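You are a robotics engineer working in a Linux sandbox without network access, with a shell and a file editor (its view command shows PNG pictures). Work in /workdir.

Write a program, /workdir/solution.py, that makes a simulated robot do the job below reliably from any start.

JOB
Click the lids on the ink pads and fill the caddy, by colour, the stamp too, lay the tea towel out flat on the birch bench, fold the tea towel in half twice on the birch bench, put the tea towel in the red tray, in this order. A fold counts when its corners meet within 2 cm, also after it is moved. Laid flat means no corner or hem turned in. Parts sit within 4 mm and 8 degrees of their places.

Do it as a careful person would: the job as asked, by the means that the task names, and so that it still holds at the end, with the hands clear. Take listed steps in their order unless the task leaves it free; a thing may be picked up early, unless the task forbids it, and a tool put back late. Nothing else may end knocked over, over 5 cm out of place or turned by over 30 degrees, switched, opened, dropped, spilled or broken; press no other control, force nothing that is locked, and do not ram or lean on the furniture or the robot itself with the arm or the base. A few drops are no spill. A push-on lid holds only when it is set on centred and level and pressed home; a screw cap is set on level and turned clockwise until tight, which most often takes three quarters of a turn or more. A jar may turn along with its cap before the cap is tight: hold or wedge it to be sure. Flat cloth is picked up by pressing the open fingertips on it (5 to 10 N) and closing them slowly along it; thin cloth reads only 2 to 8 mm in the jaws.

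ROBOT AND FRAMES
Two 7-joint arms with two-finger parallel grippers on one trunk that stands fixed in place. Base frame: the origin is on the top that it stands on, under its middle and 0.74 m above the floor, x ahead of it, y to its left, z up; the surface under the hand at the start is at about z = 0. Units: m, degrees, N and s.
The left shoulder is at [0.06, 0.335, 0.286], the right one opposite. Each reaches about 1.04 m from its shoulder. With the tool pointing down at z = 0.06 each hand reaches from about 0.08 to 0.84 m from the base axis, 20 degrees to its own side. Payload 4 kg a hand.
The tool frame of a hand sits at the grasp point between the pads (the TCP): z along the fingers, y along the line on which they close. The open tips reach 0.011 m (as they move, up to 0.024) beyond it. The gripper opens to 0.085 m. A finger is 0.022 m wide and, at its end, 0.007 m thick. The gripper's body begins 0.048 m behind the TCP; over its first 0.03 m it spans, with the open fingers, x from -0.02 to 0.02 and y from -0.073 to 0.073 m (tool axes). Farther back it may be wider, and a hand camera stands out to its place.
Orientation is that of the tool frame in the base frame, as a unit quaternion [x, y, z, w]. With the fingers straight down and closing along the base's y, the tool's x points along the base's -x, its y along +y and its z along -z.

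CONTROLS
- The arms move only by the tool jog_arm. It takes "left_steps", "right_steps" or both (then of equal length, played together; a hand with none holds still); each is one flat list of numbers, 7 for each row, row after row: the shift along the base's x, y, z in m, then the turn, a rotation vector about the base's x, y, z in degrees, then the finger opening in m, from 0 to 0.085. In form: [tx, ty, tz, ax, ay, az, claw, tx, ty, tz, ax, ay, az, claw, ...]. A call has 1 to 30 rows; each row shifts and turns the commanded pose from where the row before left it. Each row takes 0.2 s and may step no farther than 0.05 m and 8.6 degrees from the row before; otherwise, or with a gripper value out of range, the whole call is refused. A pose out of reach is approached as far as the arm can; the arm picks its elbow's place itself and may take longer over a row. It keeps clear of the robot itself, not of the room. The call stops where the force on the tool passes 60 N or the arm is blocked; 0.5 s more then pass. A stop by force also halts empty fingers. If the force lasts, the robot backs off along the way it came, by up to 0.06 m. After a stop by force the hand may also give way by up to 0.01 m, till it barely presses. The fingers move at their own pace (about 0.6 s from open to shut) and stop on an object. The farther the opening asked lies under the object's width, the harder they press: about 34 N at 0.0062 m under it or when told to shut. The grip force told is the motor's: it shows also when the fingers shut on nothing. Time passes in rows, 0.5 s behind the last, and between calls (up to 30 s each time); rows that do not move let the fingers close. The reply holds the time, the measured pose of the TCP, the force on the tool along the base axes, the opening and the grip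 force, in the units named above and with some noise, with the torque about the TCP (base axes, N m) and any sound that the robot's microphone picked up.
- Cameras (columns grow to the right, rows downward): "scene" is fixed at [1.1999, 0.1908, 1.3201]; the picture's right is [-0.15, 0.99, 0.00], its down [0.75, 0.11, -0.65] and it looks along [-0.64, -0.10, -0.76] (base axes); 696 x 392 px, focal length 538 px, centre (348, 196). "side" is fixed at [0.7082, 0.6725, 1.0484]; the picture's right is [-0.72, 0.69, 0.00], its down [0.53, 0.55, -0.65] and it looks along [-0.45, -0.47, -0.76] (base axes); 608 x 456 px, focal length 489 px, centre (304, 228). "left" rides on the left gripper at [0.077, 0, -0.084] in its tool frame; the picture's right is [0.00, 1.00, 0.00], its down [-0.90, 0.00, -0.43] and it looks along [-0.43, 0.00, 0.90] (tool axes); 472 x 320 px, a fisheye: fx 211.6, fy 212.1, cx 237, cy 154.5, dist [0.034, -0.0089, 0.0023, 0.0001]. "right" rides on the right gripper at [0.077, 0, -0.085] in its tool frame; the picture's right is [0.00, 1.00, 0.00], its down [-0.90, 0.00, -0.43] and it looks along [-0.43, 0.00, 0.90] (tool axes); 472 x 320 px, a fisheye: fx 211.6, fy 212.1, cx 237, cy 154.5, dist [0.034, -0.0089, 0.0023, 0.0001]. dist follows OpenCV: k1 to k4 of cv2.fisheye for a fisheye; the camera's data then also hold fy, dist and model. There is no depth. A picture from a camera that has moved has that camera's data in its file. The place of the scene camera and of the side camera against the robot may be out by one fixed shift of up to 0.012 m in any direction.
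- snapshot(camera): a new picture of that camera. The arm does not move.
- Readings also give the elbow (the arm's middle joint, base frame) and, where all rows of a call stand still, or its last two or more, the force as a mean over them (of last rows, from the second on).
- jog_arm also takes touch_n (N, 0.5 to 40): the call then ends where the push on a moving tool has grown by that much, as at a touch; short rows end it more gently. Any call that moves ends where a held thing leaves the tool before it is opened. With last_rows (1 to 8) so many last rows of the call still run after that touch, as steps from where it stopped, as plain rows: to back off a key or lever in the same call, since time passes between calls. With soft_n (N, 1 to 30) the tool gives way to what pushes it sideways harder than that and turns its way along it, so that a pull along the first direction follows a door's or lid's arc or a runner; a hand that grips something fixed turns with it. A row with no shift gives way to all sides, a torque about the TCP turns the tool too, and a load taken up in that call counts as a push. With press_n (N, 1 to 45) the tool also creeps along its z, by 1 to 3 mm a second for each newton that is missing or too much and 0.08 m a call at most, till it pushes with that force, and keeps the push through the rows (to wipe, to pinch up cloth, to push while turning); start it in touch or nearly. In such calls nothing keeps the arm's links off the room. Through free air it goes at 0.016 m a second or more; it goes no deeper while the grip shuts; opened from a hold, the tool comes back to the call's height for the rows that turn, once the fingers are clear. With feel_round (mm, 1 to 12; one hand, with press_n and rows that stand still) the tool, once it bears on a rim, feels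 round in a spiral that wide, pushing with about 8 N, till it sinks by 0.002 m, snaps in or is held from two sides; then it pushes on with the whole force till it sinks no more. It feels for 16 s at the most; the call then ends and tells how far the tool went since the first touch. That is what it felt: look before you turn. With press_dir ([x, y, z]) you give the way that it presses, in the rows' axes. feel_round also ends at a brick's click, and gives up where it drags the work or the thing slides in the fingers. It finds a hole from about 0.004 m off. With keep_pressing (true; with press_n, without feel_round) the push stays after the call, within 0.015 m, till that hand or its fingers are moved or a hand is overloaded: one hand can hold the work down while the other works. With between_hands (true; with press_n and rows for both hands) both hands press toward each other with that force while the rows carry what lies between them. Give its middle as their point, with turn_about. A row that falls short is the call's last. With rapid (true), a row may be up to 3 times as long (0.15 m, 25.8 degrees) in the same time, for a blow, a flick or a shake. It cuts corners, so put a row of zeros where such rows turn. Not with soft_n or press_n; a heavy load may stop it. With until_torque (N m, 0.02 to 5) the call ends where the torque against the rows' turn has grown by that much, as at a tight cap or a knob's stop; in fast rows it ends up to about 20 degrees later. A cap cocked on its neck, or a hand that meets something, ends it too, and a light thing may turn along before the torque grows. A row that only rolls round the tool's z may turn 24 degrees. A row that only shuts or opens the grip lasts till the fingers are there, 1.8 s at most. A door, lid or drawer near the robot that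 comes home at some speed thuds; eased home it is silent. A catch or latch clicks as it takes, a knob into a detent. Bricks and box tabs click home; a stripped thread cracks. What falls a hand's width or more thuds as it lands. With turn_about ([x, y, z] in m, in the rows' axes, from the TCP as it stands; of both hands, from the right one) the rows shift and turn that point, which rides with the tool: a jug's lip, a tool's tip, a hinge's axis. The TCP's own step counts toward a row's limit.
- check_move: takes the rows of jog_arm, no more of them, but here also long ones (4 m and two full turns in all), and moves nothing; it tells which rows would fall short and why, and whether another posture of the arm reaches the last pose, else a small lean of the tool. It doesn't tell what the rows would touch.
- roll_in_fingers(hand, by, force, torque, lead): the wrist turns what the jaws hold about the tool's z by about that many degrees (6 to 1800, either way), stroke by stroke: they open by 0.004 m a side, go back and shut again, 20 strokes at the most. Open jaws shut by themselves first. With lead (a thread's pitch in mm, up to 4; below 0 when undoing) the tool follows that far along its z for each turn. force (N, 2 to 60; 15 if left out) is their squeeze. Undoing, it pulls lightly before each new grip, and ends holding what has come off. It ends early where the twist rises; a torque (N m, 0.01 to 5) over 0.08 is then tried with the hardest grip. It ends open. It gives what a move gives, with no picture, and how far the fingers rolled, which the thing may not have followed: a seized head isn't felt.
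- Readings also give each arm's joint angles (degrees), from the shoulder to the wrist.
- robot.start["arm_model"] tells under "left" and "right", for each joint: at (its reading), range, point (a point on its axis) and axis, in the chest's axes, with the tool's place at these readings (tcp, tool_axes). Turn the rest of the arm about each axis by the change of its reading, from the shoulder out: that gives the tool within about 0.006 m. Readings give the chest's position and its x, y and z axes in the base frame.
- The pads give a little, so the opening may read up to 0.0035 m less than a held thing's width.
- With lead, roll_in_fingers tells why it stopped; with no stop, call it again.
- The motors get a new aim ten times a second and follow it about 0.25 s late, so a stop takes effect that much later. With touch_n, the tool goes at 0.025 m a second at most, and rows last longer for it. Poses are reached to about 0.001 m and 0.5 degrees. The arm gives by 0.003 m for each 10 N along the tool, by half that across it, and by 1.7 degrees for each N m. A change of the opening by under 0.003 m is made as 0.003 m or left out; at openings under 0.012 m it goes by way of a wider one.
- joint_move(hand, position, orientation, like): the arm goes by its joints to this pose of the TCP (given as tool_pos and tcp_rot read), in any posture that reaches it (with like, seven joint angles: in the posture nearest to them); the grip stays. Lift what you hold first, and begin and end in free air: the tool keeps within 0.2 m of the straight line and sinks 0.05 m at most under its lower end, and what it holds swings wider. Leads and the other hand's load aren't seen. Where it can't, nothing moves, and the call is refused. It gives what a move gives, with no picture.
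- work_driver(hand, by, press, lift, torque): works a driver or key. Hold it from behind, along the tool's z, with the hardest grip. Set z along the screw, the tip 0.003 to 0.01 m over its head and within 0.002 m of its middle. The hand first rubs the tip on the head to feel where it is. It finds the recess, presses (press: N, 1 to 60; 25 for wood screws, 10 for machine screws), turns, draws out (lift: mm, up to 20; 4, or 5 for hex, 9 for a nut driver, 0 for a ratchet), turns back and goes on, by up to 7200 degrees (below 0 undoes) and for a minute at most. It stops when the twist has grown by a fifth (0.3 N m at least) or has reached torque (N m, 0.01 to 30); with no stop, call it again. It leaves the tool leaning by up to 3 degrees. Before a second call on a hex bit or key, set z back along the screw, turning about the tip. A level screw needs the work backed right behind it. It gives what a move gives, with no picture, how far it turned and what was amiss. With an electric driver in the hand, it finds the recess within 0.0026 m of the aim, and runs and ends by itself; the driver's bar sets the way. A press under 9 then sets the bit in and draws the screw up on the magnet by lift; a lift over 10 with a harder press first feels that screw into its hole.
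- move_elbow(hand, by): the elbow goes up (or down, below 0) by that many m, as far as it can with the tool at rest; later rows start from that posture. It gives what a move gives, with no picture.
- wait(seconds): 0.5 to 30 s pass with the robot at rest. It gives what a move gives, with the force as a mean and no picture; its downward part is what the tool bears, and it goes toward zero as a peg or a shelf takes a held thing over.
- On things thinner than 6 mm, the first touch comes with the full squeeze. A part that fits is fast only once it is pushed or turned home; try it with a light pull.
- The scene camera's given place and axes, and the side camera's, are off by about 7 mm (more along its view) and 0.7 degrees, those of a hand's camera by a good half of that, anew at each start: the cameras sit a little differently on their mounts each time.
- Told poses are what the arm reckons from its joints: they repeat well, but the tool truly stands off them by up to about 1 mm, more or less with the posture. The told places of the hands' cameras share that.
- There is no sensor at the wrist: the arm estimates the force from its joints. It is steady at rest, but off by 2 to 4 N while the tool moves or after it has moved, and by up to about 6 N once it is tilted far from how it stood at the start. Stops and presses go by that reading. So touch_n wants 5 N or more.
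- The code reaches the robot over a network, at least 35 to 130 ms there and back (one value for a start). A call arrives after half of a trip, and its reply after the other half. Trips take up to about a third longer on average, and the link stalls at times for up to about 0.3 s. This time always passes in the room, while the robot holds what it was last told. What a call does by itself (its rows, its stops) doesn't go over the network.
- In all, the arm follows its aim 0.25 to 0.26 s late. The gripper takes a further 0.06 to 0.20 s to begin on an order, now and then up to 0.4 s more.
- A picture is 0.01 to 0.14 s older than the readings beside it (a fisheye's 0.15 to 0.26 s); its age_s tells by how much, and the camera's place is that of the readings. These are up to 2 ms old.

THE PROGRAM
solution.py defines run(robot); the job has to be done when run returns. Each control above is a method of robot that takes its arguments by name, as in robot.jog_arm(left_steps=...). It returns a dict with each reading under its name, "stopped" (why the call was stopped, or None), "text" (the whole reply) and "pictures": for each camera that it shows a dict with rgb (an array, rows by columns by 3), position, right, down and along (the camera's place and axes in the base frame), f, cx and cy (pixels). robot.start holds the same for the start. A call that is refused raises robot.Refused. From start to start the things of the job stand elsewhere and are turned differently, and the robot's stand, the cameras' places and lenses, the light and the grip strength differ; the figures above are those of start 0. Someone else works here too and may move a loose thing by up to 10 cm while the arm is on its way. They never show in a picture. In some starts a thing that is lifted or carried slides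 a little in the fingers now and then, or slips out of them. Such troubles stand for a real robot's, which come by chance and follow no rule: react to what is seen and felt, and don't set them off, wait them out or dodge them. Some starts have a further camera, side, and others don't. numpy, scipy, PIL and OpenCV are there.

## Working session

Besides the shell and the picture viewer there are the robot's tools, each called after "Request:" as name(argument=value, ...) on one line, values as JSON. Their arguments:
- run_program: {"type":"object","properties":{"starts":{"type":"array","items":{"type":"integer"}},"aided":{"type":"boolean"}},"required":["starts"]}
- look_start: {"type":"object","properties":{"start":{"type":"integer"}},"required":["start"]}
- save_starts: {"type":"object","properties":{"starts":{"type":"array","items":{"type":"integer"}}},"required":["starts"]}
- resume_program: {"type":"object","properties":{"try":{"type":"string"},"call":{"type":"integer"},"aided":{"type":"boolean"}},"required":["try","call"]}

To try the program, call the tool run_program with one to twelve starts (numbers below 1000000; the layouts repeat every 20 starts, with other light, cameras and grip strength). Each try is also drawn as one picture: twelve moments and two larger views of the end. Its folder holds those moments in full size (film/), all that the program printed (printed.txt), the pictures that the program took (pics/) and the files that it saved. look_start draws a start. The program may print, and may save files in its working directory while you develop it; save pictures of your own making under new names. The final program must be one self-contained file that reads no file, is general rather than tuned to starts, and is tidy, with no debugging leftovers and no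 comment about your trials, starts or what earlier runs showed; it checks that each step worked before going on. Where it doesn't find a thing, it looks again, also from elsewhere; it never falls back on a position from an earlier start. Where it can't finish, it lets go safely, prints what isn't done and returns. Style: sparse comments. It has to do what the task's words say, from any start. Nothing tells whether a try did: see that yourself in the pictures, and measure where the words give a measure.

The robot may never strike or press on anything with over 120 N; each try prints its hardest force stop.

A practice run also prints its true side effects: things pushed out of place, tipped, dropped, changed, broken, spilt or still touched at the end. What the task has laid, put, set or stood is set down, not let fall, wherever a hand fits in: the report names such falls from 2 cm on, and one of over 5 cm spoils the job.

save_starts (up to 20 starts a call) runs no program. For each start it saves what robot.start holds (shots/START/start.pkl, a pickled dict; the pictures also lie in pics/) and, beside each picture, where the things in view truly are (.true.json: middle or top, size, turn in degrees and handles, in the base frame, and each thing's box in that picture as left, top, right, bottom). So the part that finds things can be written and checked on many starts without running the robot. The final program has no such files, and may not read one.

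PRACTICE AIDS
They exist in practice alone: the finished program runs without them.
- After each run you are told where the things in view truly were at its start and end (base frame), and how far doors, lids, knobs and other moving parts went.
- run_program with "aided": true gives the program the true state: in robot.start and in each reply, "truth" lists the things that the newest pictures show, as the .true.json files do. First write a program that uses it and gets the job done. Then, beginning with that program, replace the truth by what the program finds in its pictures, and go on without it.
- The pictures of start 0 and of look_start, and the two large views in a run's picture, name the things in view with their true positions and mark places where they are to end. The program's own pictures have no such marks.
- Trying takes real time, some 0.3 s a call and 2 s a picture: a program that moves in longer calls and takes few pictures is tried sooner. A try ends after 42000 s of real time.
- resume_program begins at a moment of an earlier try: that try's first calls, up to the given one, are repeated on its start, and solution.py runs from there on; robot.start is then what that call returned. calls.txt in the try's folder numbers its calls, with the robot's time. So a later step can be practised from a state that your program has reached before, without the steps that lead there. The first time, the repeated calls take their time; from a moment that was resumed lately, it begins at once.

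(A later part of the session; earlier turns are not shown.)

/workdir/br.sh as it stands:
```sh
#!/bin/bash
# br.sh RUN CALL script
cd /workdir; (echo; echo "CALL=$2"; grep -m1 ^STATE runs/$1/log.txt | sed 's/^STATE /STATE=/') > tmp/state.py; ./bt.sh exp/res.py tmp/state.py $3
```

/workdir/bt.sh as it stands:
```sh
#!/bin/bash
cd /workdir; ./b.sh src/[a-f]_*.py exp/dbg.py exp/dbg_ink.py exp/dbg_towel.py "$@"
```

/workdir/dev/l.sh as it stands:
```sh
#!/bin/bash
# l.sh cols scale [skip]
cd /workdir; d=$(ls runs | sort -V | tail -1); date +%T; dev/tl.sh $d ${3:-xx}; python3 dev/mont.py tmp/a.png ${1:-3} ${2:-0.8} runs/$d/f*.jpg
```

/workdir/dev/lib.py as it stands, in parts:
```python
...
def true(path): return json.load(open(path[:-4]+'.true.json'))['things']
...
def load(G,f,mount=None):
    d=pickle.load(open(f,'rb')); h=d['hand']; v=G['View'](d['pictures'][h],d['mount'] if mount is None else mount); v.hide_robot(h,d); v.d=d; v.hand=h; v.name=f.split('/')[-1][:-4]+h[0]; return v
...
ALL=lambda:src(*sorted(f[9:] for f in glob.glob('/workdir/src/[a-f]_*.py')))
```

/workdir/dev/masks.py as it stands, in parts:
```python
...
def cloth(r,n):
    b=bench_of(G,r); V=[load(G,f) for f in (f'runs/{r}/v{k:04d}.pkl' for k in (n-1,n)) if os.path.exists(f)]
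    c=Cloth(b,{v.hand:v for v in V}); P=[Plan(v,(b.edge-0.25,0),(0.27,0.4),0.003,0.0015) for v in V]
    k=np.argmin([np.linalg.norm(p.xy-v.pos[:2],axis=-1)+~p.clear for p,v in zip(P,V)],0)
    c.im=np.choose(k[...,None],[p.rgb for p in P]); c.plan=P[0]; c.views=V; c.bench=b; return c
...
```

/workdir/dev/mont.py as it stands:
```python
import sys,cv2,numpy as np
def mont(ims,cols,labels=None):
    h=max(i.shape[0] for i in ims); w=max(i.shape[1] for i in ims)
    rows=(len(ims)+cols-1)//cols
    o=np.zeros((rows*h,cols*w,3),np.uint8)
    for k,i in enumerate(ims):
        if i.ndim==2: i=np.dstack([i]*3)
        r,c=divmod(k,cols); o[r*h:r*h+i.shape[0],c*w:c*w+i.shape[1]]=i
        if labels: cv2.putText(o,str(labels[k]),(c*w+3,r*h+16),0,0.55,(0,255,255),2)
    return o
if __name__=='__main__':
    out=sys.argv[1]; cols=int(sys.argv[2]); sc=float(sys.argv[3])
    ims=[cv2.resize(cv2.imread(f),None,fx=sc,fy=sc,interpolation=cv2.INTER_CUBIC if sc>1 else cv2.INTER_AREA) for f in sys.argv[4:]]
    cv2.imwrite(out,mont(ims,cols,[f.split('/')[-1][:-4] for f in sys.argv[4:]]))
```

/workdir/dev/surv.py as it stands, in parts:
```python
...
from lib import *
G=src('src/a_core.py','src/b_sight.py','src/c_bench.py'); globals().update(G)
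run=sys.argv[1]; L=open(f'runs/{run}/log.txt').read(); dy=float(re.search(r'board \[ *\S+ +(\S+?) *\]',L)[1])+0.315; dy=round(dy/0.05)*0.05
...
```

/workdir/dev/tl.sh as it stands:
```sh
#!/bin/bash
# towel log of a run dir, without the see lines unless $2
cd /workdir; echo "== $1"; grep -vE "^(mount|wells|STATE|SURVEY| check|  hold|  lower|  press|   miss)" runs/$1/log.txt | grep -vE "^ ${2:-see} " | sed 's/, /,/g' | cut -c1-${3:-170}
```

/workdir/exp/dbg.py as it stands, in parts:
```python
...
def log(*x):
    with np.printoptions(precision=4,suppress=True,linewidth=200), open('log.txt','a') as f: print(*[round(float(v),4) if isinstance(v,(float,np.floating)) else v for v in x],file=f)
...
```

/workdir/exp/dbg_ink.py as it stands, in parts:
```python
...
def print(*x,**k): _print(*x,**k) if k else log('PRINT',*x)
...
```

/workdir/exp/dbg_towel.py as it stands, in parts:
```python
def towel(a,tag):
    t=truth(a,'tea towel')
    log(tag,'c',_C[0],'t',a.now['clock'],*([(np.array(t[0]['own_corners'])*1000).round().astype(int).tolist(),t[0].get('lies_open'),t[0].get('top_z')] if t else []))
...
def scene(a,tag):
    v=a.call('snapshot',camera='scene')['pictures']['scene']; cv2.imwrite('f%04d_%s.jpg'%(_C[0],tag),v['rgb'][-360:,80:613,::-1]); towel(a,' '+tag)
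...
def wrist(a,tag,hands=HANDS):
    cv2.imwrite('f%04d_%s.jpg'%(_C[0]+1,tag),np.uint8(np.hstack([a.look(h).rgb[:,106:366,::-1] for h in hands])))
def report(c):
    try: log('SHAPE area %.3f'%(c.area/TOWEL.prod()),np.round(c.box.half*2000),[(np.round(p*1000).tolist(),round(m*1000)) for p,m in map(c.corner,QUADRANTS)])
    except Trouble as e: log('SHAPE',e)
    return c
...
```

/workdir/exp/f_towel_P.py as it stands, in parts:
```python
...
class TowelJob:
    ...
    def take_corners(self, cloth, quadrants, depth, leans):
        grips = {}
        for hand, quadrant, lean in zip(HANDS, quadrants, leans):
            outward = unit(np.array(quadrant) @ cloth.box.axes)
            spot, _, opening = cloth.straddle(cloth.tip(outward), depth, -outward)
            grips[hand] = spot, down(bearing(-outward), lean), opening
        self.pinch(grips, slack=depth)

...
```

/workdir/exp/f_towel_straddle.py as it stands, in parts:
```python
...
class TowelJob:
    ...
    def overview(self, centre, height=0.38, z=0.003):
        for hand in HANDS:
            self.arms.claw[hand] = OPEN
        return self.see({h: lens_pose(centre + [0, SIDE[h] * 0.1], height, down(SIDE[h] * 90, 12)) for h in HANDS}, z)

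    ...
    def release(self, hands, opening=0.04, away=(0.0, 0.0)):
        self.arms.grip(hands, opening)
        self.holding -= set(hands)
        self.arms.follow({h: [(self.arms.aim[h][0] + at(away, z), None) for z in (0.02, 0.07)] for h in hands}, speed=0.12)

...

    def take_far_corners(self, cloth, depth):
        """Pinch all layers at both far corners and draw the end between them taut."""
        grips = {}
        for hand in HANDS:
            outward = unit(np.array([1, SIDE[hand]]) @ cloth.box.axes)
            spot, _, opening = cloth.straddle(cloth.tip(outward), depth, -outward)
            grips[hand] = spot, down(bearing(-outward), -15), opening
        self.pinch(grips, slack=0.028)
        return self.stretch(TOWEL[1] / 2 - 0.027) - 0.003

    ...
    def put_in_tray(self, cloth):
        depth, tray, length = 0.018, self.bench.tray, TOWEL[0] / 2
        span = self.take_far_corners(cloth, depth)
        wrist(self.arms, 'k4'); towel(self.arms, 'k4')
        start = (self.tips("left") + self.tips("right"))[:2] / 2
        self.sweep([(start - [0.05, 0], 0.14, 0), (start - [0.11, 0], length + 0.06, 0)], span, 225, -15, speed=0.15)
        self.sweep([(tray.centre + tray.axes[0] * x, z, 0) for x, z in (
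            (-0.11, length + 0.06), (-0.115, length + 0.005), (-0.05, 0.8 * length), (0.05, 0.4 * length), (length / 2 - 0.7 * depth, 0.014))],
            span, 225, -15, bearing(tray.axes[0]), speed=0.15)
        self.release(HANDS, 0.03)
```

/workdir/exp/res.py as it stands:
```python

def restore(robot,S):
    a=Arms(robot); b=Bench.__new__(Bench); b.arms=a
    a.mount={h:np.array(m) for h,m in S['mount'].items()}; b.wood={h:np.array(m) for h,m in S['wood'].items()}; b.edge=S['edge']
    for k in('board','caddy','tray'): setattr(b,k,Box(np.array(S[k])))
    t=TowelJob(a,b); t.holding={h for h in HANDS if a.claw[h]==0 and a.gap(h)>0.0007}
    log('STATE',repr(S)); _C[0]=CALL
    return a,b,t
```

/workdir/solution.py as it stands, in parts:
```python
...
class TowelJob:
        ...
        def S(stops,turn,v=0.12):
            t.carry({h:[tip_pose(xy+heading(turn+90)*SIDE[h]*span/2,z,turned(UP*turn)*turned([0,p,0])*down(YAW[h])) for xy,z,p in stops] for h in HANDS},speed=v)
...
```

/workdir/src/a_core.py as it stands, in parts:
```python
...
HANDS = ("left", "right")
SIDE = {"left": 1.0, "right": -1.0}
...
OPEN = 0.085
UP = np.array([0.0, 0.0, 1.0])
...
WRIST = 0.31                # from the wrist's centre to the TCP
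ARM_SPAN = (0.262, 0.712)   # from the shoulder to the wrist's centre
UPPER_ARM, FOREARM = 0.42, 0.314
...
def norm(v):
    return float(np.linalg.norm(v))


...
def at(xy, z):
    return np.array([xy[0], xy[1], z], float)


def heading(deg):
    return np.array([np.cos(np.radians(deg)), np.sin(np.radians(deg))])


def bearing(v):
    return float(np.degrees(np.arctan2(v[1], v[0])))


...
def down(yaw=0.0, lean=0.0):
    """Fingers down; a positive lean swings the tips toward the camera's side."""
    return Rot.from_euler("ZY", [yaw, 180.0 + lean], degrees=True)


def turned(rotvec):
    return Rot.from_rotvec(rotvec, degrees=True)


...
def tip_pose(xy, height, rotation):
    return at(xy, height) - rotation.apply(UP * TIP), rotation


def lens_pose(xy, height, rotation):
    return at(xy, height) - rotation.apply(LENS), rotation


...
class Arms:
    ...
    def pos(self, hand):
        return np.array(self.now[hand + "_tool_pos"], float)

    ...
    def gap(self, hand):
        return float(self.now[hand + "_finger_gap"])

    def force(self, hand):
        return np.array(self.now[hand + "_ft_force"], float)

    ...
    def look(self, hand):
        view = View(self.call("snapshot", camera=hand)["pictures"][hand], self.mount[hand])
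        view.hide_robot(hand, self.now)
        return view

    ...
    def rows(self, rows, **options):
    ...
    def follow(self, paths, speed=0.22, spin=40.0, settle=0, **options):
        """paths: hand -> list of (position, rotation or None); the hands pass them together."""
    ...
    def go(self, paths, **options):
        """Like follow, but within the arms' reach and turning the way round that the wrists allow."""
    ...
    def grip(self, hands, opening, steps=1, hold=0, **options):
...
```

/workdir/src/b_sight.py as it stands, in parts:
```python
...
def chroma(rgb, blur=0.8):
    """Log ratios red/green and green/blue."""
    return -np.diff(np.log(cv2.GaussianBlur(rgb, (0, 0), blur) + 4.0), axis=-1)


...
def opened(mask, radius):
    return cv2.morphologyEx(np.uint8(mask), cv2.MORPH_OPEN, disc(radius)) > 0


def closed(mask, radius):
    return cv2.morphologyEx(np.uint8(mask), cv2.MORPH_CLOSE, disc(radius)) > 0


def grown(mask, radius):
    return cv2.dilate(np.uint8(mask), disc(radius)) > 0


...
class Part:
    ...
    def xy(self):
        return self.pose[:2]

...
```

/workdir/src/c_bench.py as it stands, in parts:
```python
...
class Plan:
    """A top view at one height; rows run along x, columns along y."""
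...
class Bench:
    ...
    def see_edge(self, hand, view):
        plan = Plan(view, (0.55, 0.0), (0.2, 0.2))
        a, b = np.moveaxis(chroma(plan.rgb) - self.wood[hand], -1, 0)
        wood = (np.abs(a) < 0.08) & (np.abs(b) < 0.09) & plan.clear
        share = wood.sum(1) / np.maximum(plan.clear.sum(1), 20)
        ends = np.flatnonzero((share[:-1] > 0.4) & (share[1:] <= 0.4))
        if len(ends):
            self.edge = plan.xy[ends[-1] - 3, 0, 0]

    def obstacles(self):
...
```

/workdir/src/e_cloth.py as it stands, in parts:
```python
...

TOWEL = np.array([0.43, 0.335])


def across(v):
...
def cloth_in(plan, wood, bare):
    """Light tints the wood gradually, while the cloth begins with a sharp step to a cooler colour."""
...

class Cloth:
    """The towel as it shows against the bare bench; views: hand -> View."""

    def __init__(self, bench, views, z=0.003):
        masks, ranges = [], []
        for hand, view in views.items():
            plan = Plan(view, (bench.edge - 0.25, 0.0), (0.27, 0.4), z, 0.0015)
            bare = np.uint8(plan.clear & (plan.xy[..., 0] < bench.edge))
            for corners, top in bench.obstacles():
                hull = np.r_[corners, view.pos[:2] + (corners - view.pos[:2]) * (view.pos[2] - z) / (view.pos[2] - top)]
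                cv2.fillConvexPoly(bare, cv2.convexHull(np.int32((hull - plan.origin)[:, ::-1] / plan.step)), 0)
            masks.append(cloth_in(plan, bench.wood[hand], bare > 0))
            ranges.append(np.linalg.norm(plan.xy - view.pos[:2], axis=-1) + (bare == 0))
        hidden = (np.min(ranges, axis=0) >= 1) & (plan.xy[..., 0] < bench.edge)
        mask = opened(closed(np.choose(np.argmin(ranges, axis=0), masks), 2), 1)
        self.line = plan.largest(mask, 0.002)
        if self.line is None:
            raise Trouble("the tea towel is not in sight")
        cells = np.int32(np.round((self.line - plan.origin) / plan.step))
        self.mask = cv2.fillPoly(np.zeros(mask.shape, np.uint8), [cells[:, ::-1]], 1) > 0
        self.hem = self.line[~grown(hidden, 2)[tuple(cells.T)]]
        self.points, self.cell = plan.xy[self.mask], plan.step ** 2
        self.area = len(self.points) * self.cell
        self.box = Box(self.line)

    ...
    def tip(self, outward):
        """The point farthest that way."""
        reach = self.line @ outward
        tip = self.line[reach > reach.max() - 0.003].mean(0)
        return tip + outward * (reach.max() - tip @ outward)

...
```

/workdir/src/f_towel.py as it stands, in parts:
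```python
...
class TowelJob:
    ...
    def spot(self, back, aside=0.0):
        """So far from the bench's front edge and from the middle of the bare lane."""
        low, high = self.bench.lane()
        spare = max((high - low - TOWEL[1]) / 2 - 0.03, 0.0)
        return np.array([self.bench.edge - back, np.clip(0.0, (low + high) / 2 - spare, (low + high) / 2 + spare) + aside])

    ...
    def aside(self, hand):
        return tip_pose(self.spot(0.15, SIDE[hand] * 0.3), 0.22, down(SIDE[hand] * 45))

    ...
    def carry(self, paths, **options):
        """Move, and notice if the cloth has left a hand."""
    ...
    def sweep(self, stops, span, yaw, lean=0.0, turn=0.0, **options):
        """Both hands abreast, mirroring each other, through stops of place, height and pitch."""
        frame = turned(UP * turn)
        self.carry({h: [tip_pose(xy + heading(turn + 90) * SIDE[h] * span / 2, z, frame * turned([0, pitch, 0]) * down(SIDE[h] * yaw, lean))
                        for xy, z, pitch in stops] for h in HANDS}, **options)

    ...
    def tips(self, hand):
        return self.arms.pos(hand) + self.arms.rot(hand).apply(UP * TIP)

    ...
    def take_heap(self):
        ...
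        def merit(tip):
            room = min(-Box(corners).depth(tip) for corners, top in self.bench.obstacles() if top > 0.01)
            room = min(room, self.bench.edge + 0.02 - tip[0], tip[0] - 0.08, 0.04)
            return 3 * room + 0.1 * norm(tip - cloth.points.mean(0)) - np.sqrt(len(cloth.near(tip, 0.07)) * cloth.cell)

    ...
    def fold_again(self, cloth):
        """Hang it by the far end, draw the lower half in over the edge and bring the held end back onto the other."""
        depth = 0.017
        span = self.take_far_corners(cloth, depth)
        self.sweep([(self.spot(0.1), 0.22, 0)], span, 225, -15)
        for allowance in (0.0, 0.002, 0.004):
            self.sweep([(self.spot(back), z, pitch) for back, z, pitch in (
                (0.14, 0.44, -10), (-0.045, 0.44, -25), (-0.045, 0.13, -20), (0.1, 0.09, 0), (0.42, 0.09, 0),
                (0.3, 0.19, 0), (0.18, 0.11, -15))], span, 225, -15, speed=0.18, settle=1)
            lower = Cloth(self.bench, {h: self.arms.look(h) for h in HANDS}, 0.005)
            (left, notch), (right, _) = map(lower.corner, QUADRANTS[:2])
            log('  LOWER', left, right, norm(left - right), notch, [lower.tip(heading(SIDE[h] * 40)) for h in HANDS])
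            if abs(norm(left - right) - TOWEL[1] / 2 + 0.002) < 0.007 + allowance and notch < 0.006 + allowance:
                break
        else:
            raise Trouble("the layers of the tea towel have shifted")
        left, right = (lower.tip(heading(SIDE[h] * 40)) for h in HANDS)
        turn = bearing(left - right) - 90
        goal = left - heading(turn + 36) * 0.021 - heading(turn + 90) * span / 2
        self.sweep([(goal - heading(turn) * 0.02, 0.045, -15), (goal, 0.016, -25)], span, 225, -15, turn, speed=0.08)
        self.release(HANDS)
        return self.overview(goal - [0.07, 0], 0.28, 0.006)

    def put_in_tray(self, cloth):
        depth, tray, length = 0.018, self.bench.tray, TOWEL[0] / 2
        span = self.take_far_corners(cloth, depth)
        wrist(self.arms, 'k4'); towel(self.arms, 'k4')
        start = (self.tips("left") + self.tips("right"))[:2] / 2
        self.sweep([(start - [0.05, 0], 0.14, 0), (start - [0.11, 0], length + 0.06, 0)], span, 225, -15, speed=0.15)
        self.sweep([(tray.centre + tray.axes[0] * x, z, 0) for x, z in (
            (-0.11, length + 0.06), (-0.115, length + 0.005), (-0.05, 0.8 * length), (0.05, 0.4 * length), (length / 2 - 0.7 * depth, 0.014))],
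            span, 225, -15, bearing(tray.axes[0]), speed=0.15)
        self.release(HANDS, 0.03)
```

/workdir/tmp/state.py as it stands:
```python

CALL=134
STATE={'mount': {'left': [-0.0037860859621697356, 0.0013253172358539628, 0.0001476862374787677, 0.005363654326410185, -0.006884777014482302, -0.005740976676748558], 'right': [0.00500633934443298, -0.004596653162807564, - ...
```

View /workdir/tmp/a.png

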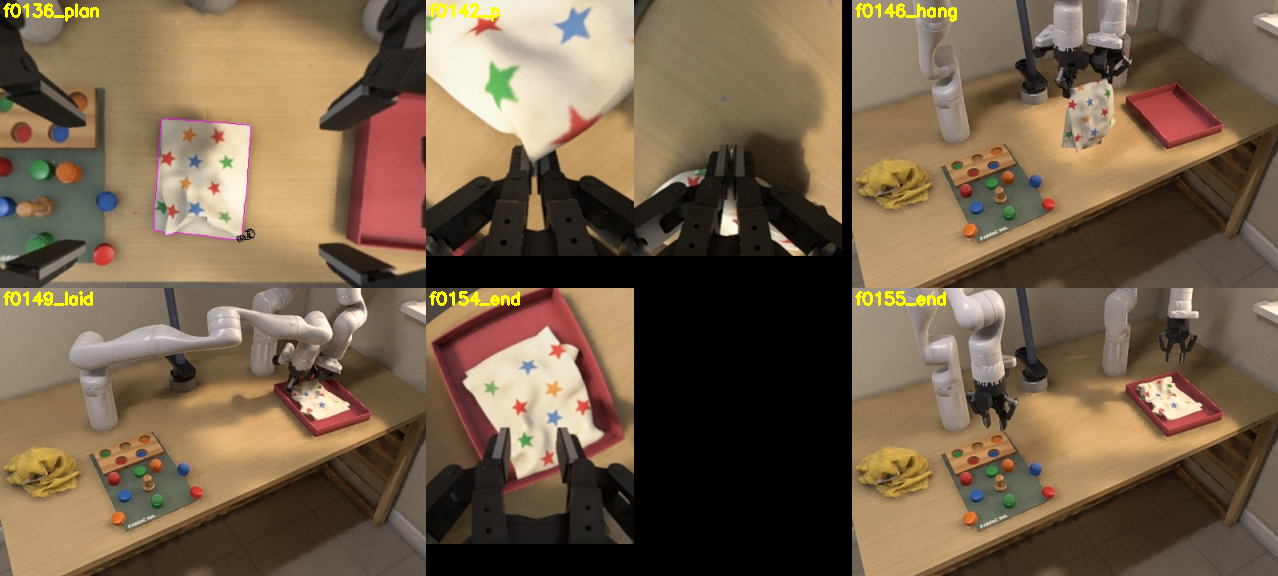

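```bash
cd /workdir && python3 - <<'E'
import json,glob,pickle,sys
sys.path.insert(0,'dev')
from lib import *
G=ALL(); ims=[]
for s in range(20):
    T=json.load(open(glob.glob(f'shots/{s}/pics/*scene.true.json')[0]))['things']
    b=[t for t in T if t['name']=='birch bench'][0]; r=[t for t in T if t['name']=='red tray'][0]
    print(s,b['top'][0],b['yaw'],r['centre'][:2],r['yaw']-90,end=' | ')
    st=pickle.load(open(f'shots/{s}/start.pkl','rb')); v=G['View'](st['pictures']['right'])
    ims.append(np.uint8(G['Plan'](v,(0.58,-0.05),(0.1,0.25),0,0.002).rgb[...,::-1]))
cv2.imwrite('tmp/a.png',np.vstack([np.hstack(ims[i:i+5]) for i in range(0,20,5)]))
E
grep -ho "'edge': [0-9.]*" runs/0{19,21}*/log.txt; grep -ho "edge [0-9.]*" runs/018*/log.txt
```

```text
0 0.165 90.0 [0.301, 0.362] -9.0 | 1 0.165 90.0 [0.386, 0.328] -3.0 | 2 0.165 90.0 [0.371, 0.36] 10.0 | 3 0.165 90.0 [0.341, 0.373] 14.0 | 4 0.165 90.0 [0.37, 0.279] -5.0 | 5 0.165 90.0 [0.329, 0.324] -5.0 | 6 0.165 90.0 [0.298, 0.336] 18.0 | 7 0.165 90.0 [0.368, 0.417] -13.0 | 8 0.165 90.0 [0.378, 0.36] 12.0 | 9 0.165 90.0 [0.378, 0.4] 4.0 | 10 0.165 90.0 [0.327, 0.335] -24.0 | 11 0.165 90.0 [0.353, 0.378] -6.0 | 12 0.165 90.0 [0.4, 0.393] 3.0 | 13 0.165 90.0 [0.382, 0.357] 6.0 | 14 0.165 90.0 [0.328, 0.369] -14.0 | 15 0.165 90.0 [0.351, 0.345] 28.0 | 16 0.165 90.0 [0.36, 0.333] 6.0 | 17 0.165 90.0 [0.353, 0.325] -9.0 | 18 0.165 90.0 [0.348, 0.373] 4.0 | 19 0.165 90.0 [0.348, 0.33] -17.0 | 'edge': 0.552
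'edge': 0.554
'edge': 0.556
'edge': 0.562
'edge': 0.552
'edge': 0.556
edge 0.552
edge 0.552
edge 0.56
edge 0.556
```

View /workdir/tmp/a.png

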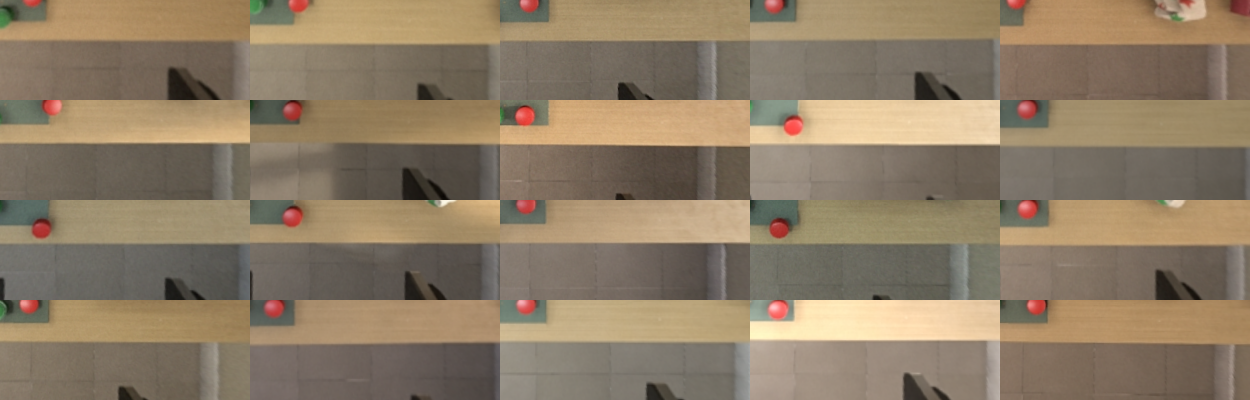

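```bash
cd /workdir && python3 - <<'E'
s=open('src/c_bench.py').read()
s=s.replace('''            self.edge = plan.xy[ends[-1] - 3, 0, 0]
''','''            plan = Plan(view, (plan.xy[ends[-1], 0, 0], 0.0), (0.015, 0.2), step=0.0005)
            fall = -np.diff(plan.rgb[:, plan.clear.all(0), 0], axis=0)
            if fall.shape[1] > 100:
                self.edge = plan.xy[np.argmax(ndimage.gaussian_filter1d(np.median(fall, axis=1), 3)), 0, 0]
''')
open('src/c_bench.py','w').write(s)
s=open('src/e_cloth.py').read()
s=s.replace('''class Cloth:
''','''def overhang_in(plan, wood, lying, edge):
    """What goes on beyond the bench's edge, bright against the floor."""
    beyond = plan.xy[..., 0] - edge
    root = lying & (beyond > -0.012)
    if root.sum() < 30:
        return root
    light = plan.rgb[..., 1:].sum(-1)
    zone = grown(root, 60) & grown(root.any(0)[None], 14) & plan.clear
    white, floor = np.percentile(light[root], 60), np.median(light[(beyond > 0.01) & plan.clear])
    stars = opened(np.abs(chroma(plan.rgb)[..., 0] - wood[0] + 0.06) > 0.26, 2) & zone
    bright = opened(light > 0.7 * white + 0.3 * floor, 1) & zone
    dark = (light < 0.25 * white + 0.75 * floor) & ~grown(stars, 3) | ~zone
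    seeds = np.select([lying, beyond < -RIM, stars | bright & (beyond > RIM), dark], [1, 2, 1, 2])
    return np.abs(cv2.watershed(np.uint8(plan.rgb), np.int32(seeds))) * zone == 1


class Cloth:
''')
s=s.replace("TOWEL = np.array([0.43, 0.335])\n","TOWEL = np.array([0.43, 0.335])\nRIM = 0.005                 # the blurred band along the bench's edge\n")
s=s.replace("(bench.edge - 0.25, 0.0), (0.27, 0.4), z, 0.0015)","(bench.edge - 0.21, 0.0), (0.32, 0.4), z, 0.0015)")
s=s.replace("            bare = np.uint8(plan.clear & (plan.xy[..., 0] < bench.edge))\n","            edge = bench.edge + (view.pos[0] - bench.edge) * z / view.pos[2]\n            bare = np.uint8(plan.clear & (plan.xy[..., 0] < edge - RIM))\n")
s=s.replace("            masks.append(cloth_in(plan, bench.wood[hand], bare > 0))\n            ranges.append(np.linalg.norm(plan.xy - view.pos[:2], axis=-1) + (bare == 0))\n        hidden = (np.min(ranges, axis=0) >= 1) & (plan.xy[..., 0] < bench.edge)\n",
"""            lying = cloth_in(plan, bench.wood[hand], bare > 0)
            masks.append(lying | overhang_in(plan, bench.wood[hand], lying, edge))
            seen = np.where(plan.xy[..., 0] < edge - RIM, bare, plan.clear)
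            ranges.append(np.linalg.norm(plan.xy - view.pos[:2], axis=-1) + (seen == 0))
        hidden = np.min(ranges, axis=0) >= 1
""")
open('src/e_cloth.py','w').write(s)
s=open('src/f_towel.py').read()
s=s.replace("return np.array([self.bench.edge - back,","return np.array([self.bench.edge - 0.01 - back,")
s=s.replace("self.bench.edge + 0.02 - tip[0]","self.bench.edge + 0.01 - tip[0]")
s=s.replace("(0.1, 0.09, 0), (0.42, 0.09, 0),\n                (0.3, 0.19, 0), (0.18, 0.11, -15))]","(0.1, 0.09, 0), (0.29, 0.09, 0),\n                (0.17, 0.19, 0), (0.05, 0.11, -15))]")
a=s.index("    def put_in_tray")
s=s[:a]+'''    def take_overhang(self, cloth, slant=50, pitch=55):
        """Scoop up the corners that stand over the bench's edge and clamp them by their faces."""
        corners = [cloth.tip(heading(SIDE[h] * 45)) for h in HANDS]
        turns = {h: turned([0, pitch, 0]) * down(SIDE[h] * 90, slant) for h in HANDS}
        spots = {h: np.array([max(c[0] - 0.025, self.bench.edge + 0.014), c[1] - SIDE[h] * bite])
                 for h, c, bite in zip(HANDS, corners, (0.024, 0.034))}
        for hand in HANDS:
            self.arms.claw[hand] = OPEN
        self.carry({h: [tip_pose(spots[h] + [x, 0], z, turns[h]) for x, z in ((-0.01, 0.12), (0.015, 0.06))] for h in HANDS})
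        self.carry({h: [tip_pose(spots[h] + [x, SIDE[h] * y], z, turns[h]) for x, y, z in ((0.0, 0.045, 0.05), (-0.015, 0.045, -0.012), (-0.029, 0, -0.012))] for h in HANDS}, speed=0.08)
        scene(self.arms, 'open')
        self.arms.rows({h: [np.r_[0.029 / 7, 0, 0.018 / 7, 0, 0, 0, gap] for gap in (0.076, 0.065, 0.053, 0.041, 0.029, 0.017, 0.0)] + [np.zeros(7)] * 2
                        for h in HANDS})
        self.arms.claw = dict.fromkeys(HANDS, 0.0)
        self.holding = set(HANDS)
        scene(self.arms, 'shut'); wrist(self.arms, 'k4'); log([(self.arms.gap(h), self.tips(h), self.arms.force(h)) for h in HANDS])
        return self.span()

    def put_in_tray(self, cloth):
        tray, length = self.bench.tray, TOWEL[0] / 2
        span = self.take_overhang(cloth)
        start = (self.tips("left") + self.tips("right"))[:2] / 2
        self.sweep([(start - [0.05, 0], 0.14, 30), (start - [0.14, 0], length + 0.06, 0)], span, 90, 48, speed=0.15)
        scene(self.arms, 'hang')
        self.sweep([(tray.centre + tray.axes[0] * x, z, pitch) for x, z, pitch in (
            (-0.11, length + 0.06, 0), (-0.115, length + 0.005, 0), (-0.05, 0.8 * length, 15), (0.04, 0.5 * length, 35), (0.075, 0.055, 40))],
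            span, 90, 45, bearing(tray.axes[0]), speed=0.15)
        scene(self.arms, 'laid')
        self.arms.grip(HANDS, 0.018)
        self.holding = set()
        self.arms.go({h: [(self.arms.aim[h][0] + at(tray.axes[0] * x + tray.axes[1] * SIDE[h] * y, z), None)
                          for x, y, z in ((0.02, 0.025, 0.02), (0.04, 0.06, 0.05))] for h in HANDS}, speed=0.08)
'''
open('src/f_towel.py','w').write(s)
s=open('src/a_core.py').read().replace("(0.262, 0.712)   #","(0.262, 0.72)    #"); open('src/a_core.py','w').write(s)
s=open('exp/res.py').read().replace("b.edge=S['edge']","b.edge=S['edge'] if S['edge']>0.5601 else 0.565"); open('exp/res.py','w').write(s)
E
grep -o "'edge': [0-9.]*" runs/033_start11/log.txt
cat > exp/r_b.py <<'E'
def run(robot):
    a,b,t=restore(robot,STATE); b.edge=0.565
    try:
        t.take_far_corners=lambda c,d:t.span()-0.003
        c=report(t.fold_again(None)); scene(a,'folded')
        t.put_in_tray(c)
        a.go({'right':[t.aside('right')]}); a.go({'left':[lens_pose(b.tray.centre,0.28,down(150,20))]}); wrist(a,'end',['left']); towel(a,'end')
    except Trouble as e: log('TROUBLE',e); scene(a,'trouble')
E
./br.sh 033_start11 122 exp/r_b.py
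```

```text
'edge': 0.552
```

Request:
resume_program(try="033_start11", call=122, aided=true)

```text
start 11: the program ran to its end; ended at 274 s after 14 calls; force stops 0; side effects: towel is still touched; picture: runs/039_start11/film.png
truly, at the start (base frame, m): round ink pad middle [0.345, -0.393, 0.02], turned -172.0 degrees; round ink pad middle [0.408, -0.196, 0.018], turned -162.0 degrees; round ink pad middle [0.484, -0.315, 0.02], turned 90.0 degrees; round ink pad middle [0.357, -0.264, 0.02], turned 3.0 degrees; star stamp middle [0.418, -0.315, 0.031], turned 90.0 degrees; ink pad lid middle [0.505, -0.206, 0.014], turned 121.0 degrees; ink pad lid middle [0.418, -0.387, 0.014], turned -90.0 degrees; ink pad lid middle [0.352, -0.315, 0.014], turned -90.0 degrees; ink pad lid middle [0.482, -0.43, 0.013], turned 125.0 degrees; tea towel middle [0.352, 0.021, 0.022], its own corners [[0.455, 0.097, 0.001], [0.362, 0.045, 0.001], [0.251, 0.071, 0.001], [0.42, -0.04, 0.001]], 20% lying open; birch bench top [0.165, 0.03, 0.0], turned 90.0 degrees; towel tray top [0.353, 0.378, 0.004], turned 84.0 degrees; ink board middle [0.36, -0.315, 0.003], turned 90.0 degrees; ink caddy middle [0.258, -0.315, 0.013], turned 90.0 degrees; red tray middle [0.353, 0.378, 0.018], turned 84.0 degrees
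truly, at the end (base frame, m): round ink pad middle [0.345, -0.393, 0.02], turned -172.0 degrees; round ink pad middle [0.408, -0.196, 0.018], turned -162.0 degrees; round ink pad middle [0.484, -0.315, 0.02], turned 90.0 degrees; round ink pad middle [0.357, -0.264, 0.02], turned 3.0 degrees; star stamp middle [0.418, -0.315, 0.031], turned 90.0 degrees; ink pad lid middle [0.505, -0.203, 0.014], turned 122.0 degrees; ink pad lid middle [0.418, -0.387, 0.014], turned -90.0 degrees; ink pad lid middle [0.352, -0.315, 0.014], turned -90.0 degrees; ink pad lid middle [0.482, -0.43, 0.013], turned 125.0 degrees; tea towel middle [0.484, -0.017, 0.022], its own corners [[0.516, 0.073, 0.117], [0.517, 0.069, 0.111], [0.576, 0.053, -0.045], [0.577, 0.046, -0.049]], 23% lying open; birch bench top [0.165, 0.03, 0.0], turned 90.0 degrees; towel tray top [0.353, 0.378, 0.004], turned 84.0 degrees; ink board middle [0.36, -0.315, 0.003], turned 90.0 degrees; ink caddy middle [0.258, -0.315, 0.013], turned 90.0 degrees; red tray middle [0.353, 0.378, 0.018], turned 84.0 degrees
```

```bash
cd /workdir && dev/l.sh 3 0.8
```

```text
09:38:39
== 039_start11
 see c 127 t 249.6 [[517,74,117],[518,70,111],[579,57,-44],[580,52,-46]] 0.23 0.125
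  LOWER [0.5719 0.0893] [ 0.5771 -0.1097] 0.199 -0.0238 [array([0.5723,0.0886]),array([ 0.578,-0.106])]
 see c 131 t 261.7 [[515,73,117],[517,70,111],[577,53,-45],[578,46,-49]] 0.23 0.126
  LOWER [0.5783 0.0797] [ 0.575  -0.1144] 0.1941 -0.0162 [array([0.5812,0.0779]),array([ 0.5791,-0.108 ])]
 see c 135 t 273.6 [[515,73,118],[517,69,111],[576,53,-45],[577,46,-49]] 0.23 0.126
  LOWER [0.5719 0.0864] [ 0.5777 -0.1097] 0.1961 -0.0259 [array([0.5723,0.0856]),array([ 0.5777,-0.1096])]
TROUBLE the layers of the tea towel have shifted
 trouble c 136 t 273.6 [[516,73,117],[517,69,111],[576,53,-45],[577,46,-49]] 0.23 0.126
```

View /workdir/tmp/a.png

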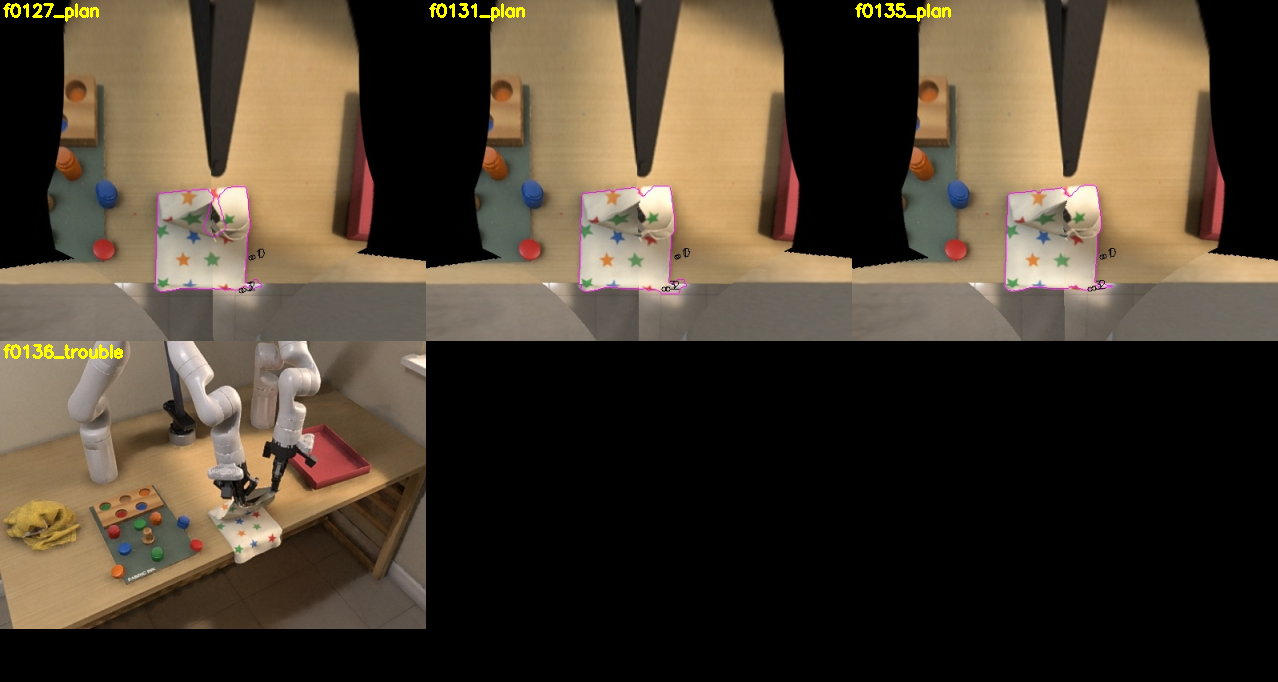

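```bash
cd /workdir && cp src/f_towel.py exp/f_towel_face.py && cp src/e_cloth.py exp/e_cloth_face.py && python3 - <<'E'
s=open('src/e_cloth.py').read()
a=s.index('def overhang_in'); b=s.index('class Cloth'); s=s[:a]+s[b:]
s=s.replace("RIM = 0.005                 # the blurred band along the bench's edge\n","")
s=s.replace("(bench.edge - 0.21, 0.0), (0.32, 0.4), z, 0.0015)","(bench.edge - 0.26, 0.0), (0.27, 0.4), z, 0.0015)")
s=s.replace("            edge = bench.edge + (view.pos[0] - bench.edge) * z / view.pos[2]\n            bare = np.uint8(plan.clear & (plan.xy[..., 0] < edge - RIM))\n","            on_top = plan.xy[..., 0] < bench.edge - 0.007\n            bare = np.uint8(plan.clear & on_top)\n")
a=s.index("            lying = cloth_in"); b=s.index("        mask = opened(closed(np.choose")
s=s[:a]+"""            masks.append(cloth_in(plan, bench.wood[hand], bare > 0))
            ranges.append(np.linalg.norm(plan.xy - view.pos[:2], axis=-1) + (bare == 0))
        hidden = (np.min(ranges, axis=0) >= 1) & on_top
"""+s[b:]
open('src/e_cloth.py','w').write(s)
s=open('exp/f_towel_straddle.py').read()
s=s.replace("return np.array([self.bench.edge - back,","return np.array([self.bench.edge - 0.01 - back,")
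s=s.replace("self.bench.edge + 0.02 - tip[0]","self.bench.edge + 0.01 - tip[0]")
s=s.replace("def take_far_corners(self, cloth, depth):","def take_far_corners(self, cloth, depth, lean=2):").replace("down(bearing(-outward), -15), opening","down(bearing(-outward), lean), opening")
s=s.replace("(length / 2 - 0.7 * depth, 0.014))],","(length / 2 - 0.7 * depth, 0.04))],").replace("        self.release(HANDS, 0.03)","        scene(self.arms, 'laid')\n        self.release(HANDS, 0.05)")
open('src/f_towel.py','w').write(s)
E
cat > exp/r_b.py <<'E'
def run(robot):
    a,b,t=restore(robot,STATE)
    try:
        t.put_in_tray(Cloth(b,{h:a.look(h) for h in HANDS},0.006))
        a.go({'right':[t.aside('right')]}); a.go({'left':[lens_pose(b.tray.centre,0.28,down(150,20))]}); wrist(a,'end',['left']); scene(a,'end')
    except Trouble as e: log('TROUBLE',e); scene(a,'trouble')
E
./br.sh 037_start11 134 exp/r_b.py
```

```text
(no output)
```

Request:
resume_program(try="037_start11", call=134, aided=true)

```text
start 11: the program ran to its end; ended at 296 s after 20 calls; force stops 0; side effects: none; picture: runs/040_start11/film.png
truly, at the start (base frame, m): round ink pad middle [0.345, -0.393, 0.02], turned -172.0 degrees; round ink pad middle [0.408, -0.196, 0.018], turned -162.0 degrees; round ink pad middle [0.484, -0.315, 0.02], turned 90.0 degrees; round ink pad middle [0.357, -0.264, 0.02], turned 3.0 degrees; star stamp middle [0.418, -0.315, 0.031], turned 90.0 degrees; ink pad lid middle [0.505, -0.206, 0.014], turned 121.0 degrees; ink pad lid middle [0.418, -0.387, 0.014], turned -90.0 degrees; ink pad lid middle [0.352, -0.315, 0.014], turned -90.0 degrees; ink pad lid middle [0.482, -0.43, 0.013], turned 125.0 degrees; tea towel middle [0.352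, 0.021, 0.022], its own corners [[0.455, 0.097, 0.001], [0.362, 0.045, 0.001], [0.251, 0.071, 0.001], [0.42, -0.04, 0.001]], 20% lying open; birch bench top [0.165, 0.03, 0.0], turned 90.0 degrees; towel tray top [0.353, 0.378, 0.004], turned 84.0 degrees; ink board middle [0.36, -0.315, 0.003], turned 90.0 degrees; ink caddy middle [0.258, -0.315, 0.013], turned 90.0 degrees; red tray middle [0.353, 0.378, 0.018], turned 84.0 degrees
truly, at the end (base frame, m): round ink pad middle [0.345, -0.393, 0.02], turned -172.0 degrees; round ink pad middle [0.408, -0.196, 0.018], turned -162.0 degrees; round ink pad middle [0.484, -0.315, 0.02], turned 90.0 degrees; round ink pad middle [0.357, -0.264, 0.02], turned 3.0 degrees; star stamp middle [0.418, -0.315, 0.031], turned 90.0 degrees; ink pad lid middle [0.505, -0.203, 0.014], turned 122.0 degrees; ink pad lid middle [0.418, -0.387, 0.014], turned -90.0 degrees; ink pad lid middle [0.352, -0.315, 0.014], turned -90.0 degrees; ink pad lid middle [0.482, -0.43, 0.013], turned 125.0 degrees; tea towel middle [0.377, 0.366, 0.012], its own corners [[0.474, 0.446, 0.007], [0.473, 0.45, 0.008], [0.486, 0.425, 0.005], [0.447, 0.43, 0.006]], 25% lying open; birch bench top [0.165, 0.03, 0.0], turned 90.0 degrees; towel tray top [0.353, 0.378, 0.004], turned 84.0 degrees; red tray middle [0.353, 0.378, 0.018], turned 84.0 degrees; ink board middle [0.36, -0.315, 0.003], turned 90.0 degrees; ink caddy middle [0.258, -0.315, 0.013], turned 90.0 degrees; yellow t-shirt middle [0.209, -0.57, 0.032], its own corners (two of the hem, then the upper outer ends) [[0.205, -0.491, 0.001], [0.213, -0.563, 0.001], [0.111, -0.619, 0.001], [0.286, -0.515, 0.001]], the middle of its top edge [0.187, -0.654, 0.005], 20% lying open
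```

```bash
cd /workdir && dev/l.sh 3 0.8
```

```text
09:42:01
== 040_start11
 see c 136 t 260.1 [[478,56,10],[479,47,8],[477,54,1],[482,49,1]] 0.26 0.033
   !! 139 269.9 jog_arm ['the left wrist leant on something,up to 14 N']
   !! 140 270.9 wait ['the right wrist leant on something,up to 9 N']
   !! 141 272.1 jog_arm ['the right wrist leant on something,up to 13 N']
 pinch c 141 [('l',[466.0,40.0],-140,72,0.0052),('r',[449.0,-99.0],130,75,0.0035)]
   !! 142 273.6 jog_arm ['the right wrist leant on something,up to 12 N']
 stretch 0.1256 [0.0052,0.0035] [-0.9 -2.2 -0.3]
k4 c 144 t 273.6 [[475,43,43],[475,39,46],[467,36,38],[468,34,29]] 0.2 0.07
 elbow 147 l 0.02 [0.35 0.33 0.59] [0.33 0.41 0.6 ] 1.7
 laid c 148 t 284.9 [[458,440,50],[459,437,53],[450,433,48],[449,429,39]] 0.2 0.091
   tips [[445.0,428.0,41.0],[433.0,307.0,41.0]]
 end c 154 t 296.0 [[474,446,7],[473,450,8],[486,425,5],[447,430,6]] 0.25 0.039
```

View /workdir/tmp/a.png

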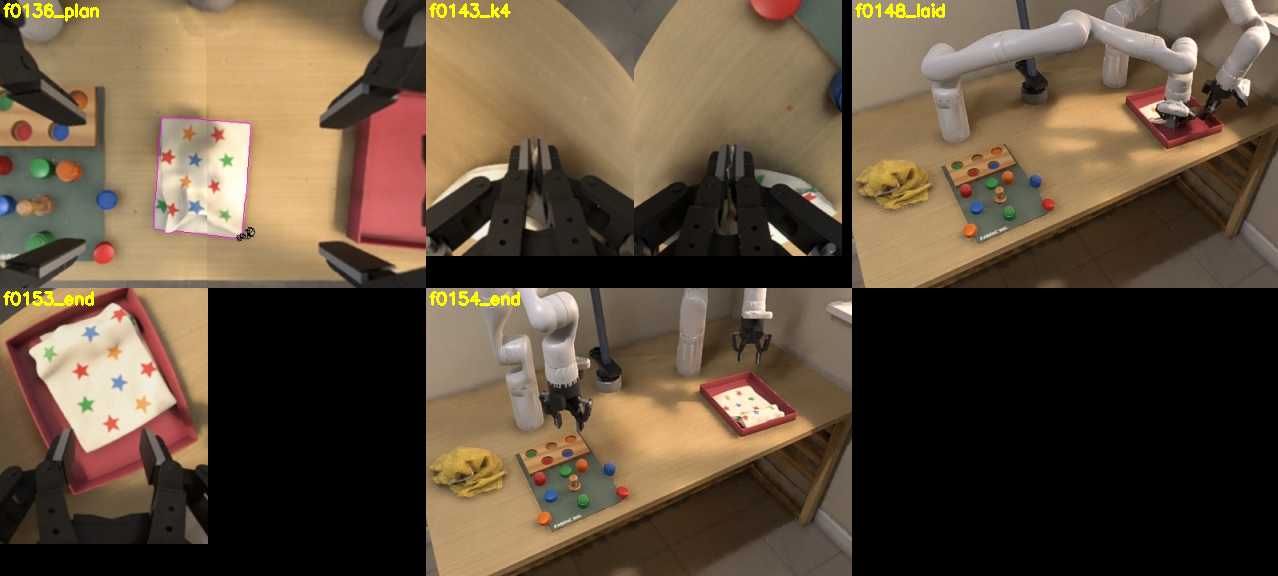

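```bash
cd /workdir && cat > exp/r_b.py <<'E'
def run(robot):
    a,b,t=restore(robot,STATE)
    try:
        c=Cloth(b,{h:a.look(h) for h in HANDS},0.006); X,Y=c.box.axes; turn=bearing(X)
        near=c.box.centre-X*c.box.half[0]; far=c.box.centre+X*c.box.half[0]
        a.claw=dict.fromkeys(HANDS,0.0)
        t.sweep([(near-X*0.025,0.06,0),(near-X*0.025,0.005,0)],0.11,270,-12,turn)
        t.sweep([(near+X*0.035,0.005,0)],0.11,270,-12,turn,speed=0.04); scene(a,'push')
        t.sweep([(near+X*0.02,0.06,0),(far-X*0.02,0.06,0),(far-X*0.02,0.015,0)],0.12,270,-12,turn); scene(a,'over')
        a.rows({h:[np.zeros(7)]*5+[np.r_[0.006,np.zeros(6)]]*10 for h in HANDS},press_n=5); scene(a,'slide')
        a.follow({h:[(a.aim[h][0]+UP*0.05,None)] for h in HANDS}); report(t.overview(c.box.centre+[0.1,0],0.28))
    except Trouble as e: log('TROUBLE',e); scene(a,'trouble')
E
./br.sh 037_start11 134 exp/r_b.py
```

```text
(no output)
```

Request:
resume_program(try="037_start11", call=134, aided=true)

```text
start 11: the program ran to its end; ended at 284 s after 13 calls; force stops 0; side effects: none; picture: runs/041_start11/film.png
truly, at the start (base frame, m): round ink pad middle [0.345, -0.393, 0.02], turned -172.0 degrees; round ink pad middle [0.408, -0.196, 0.018], turned -162.0 degrees; round ink pad middle [0.484, -0.315, 0.02], turned 90.0 degrees; round ink pad middle [0.357, -0.264, 0.02], turned 3.0 degrees; star stamp middle [0.418, -0.315, 0.031], turned 90.0 degrees; ink pad lid middle [0.505, -0.206, 0.014], turned 121.0 degrees; ink pad lid middle [0.418, -0.387, 0.014], turned -90.0 degrees; ink pad lid middle [0.352, -0.315, 0.014], turned -90.0 degrees; ink pad lid middle [0.482, -0.43, 0.013], turned 125.0 degrees; tea towel middle [0.352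, 0.021, 0.022], its own corners [[0.455, 0.097, 0.001], [0.362, 0.045, 0.001], [0.251, 0.071, 0.001], [0.42, -0.04, 0.001]], 20% lying open; birch bench top [0.165, 0.03, 0.0], turned 90.0 degrees; towel tray top [0.353, 0.378, 0.004], turned 84.0 degrees; ink board middle [0.36, -0.315, 0.003], turned 90.0 degrees; ink caddy middle [0.258, -0.315, 0.013], turned 90.0 degrees; red tray middle [0.353, 0.378, 0.018], turned 84.0 degrees
truly, at the end (base frame, m): round ink pad middle [0.345, -0.393, 0.02], turned -172.0 degrees; round ink pad middle [0.408, -0.196, 0.018], turned -162.0 degrees; round ink pad middle [0.484, -0.315, 0.02], turned 90.0 degrees; round ink pad middle [0.357, -0.264, 0.02], turned 3.0 degrees; star stamp middle [0.418, -0.315, 0.031], turned 90.0 degrees; ink pad lid middle [0.505, -0.203, 0.014], turned 122.0 degrees; ink pad lid middle [0.418, -0.387, 0.014], turned -90.0 degrees; ink pad lid middle [0.352, -0.315, 0.014], turned -90.0 degrees; ink pad lid middle [0.482, -0.43, 0.013], turned 125.0 degrees; tea towel middle [0.449, -0.019, 0.005], its own corners [[0.559, 0.053, 0.007], [0.56, 0.044, 0.005], [0.556, 0.053, 0.001], [0.561, 0.047, 0.001]], 26% lying open; birch bench top [0.165, 0.03, 0.0], turned 90.0 degrees; towel tray top [0.353, 0.378, 0.004], turned 84.0 degrees; ink board middle [0.36, -0.315, 0.003], turned 90.0 degrees; ink caddy middle [0.258, -0.315, 0.013], turned 90.0 degrees; red tray middle [0.353, 0.378, 0.018], turned 84.0 degrees
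```

```bash
cd /workdir && dev/l.sh 4 0.7
```

```text
09:44:23
== 041_start11
 see c 136 t 260.1 [[478,56,10],[479,47,8],[477,54,1],[482,49,1]] 0.26 0.033
 push c 139 t 269.6 [[499,54,10],[500,45,8],[497,52,1],[503,47,1]] 0.24 0.033
 over c 141 t 272.6 [[499,54,10],[499,45,7],[497,52,1],[503,47,1]] 0.26 0.032
 slide c 143 t 276.2 [[560,51,10],[561,42,8],[556,51,1],[562,45,1]] 0.25 0.032
 see c 147 t 283.5 [[559,53,7],[560,44,5],[556,53,1],[561,47,1]] 0.26 0.032
SHAPE area 0.256 [224. 171.] [([560.0,51.0],2),([549.0,-115.0],5),([332.0,-100.0],3),([345.0,68.0],1)]
```

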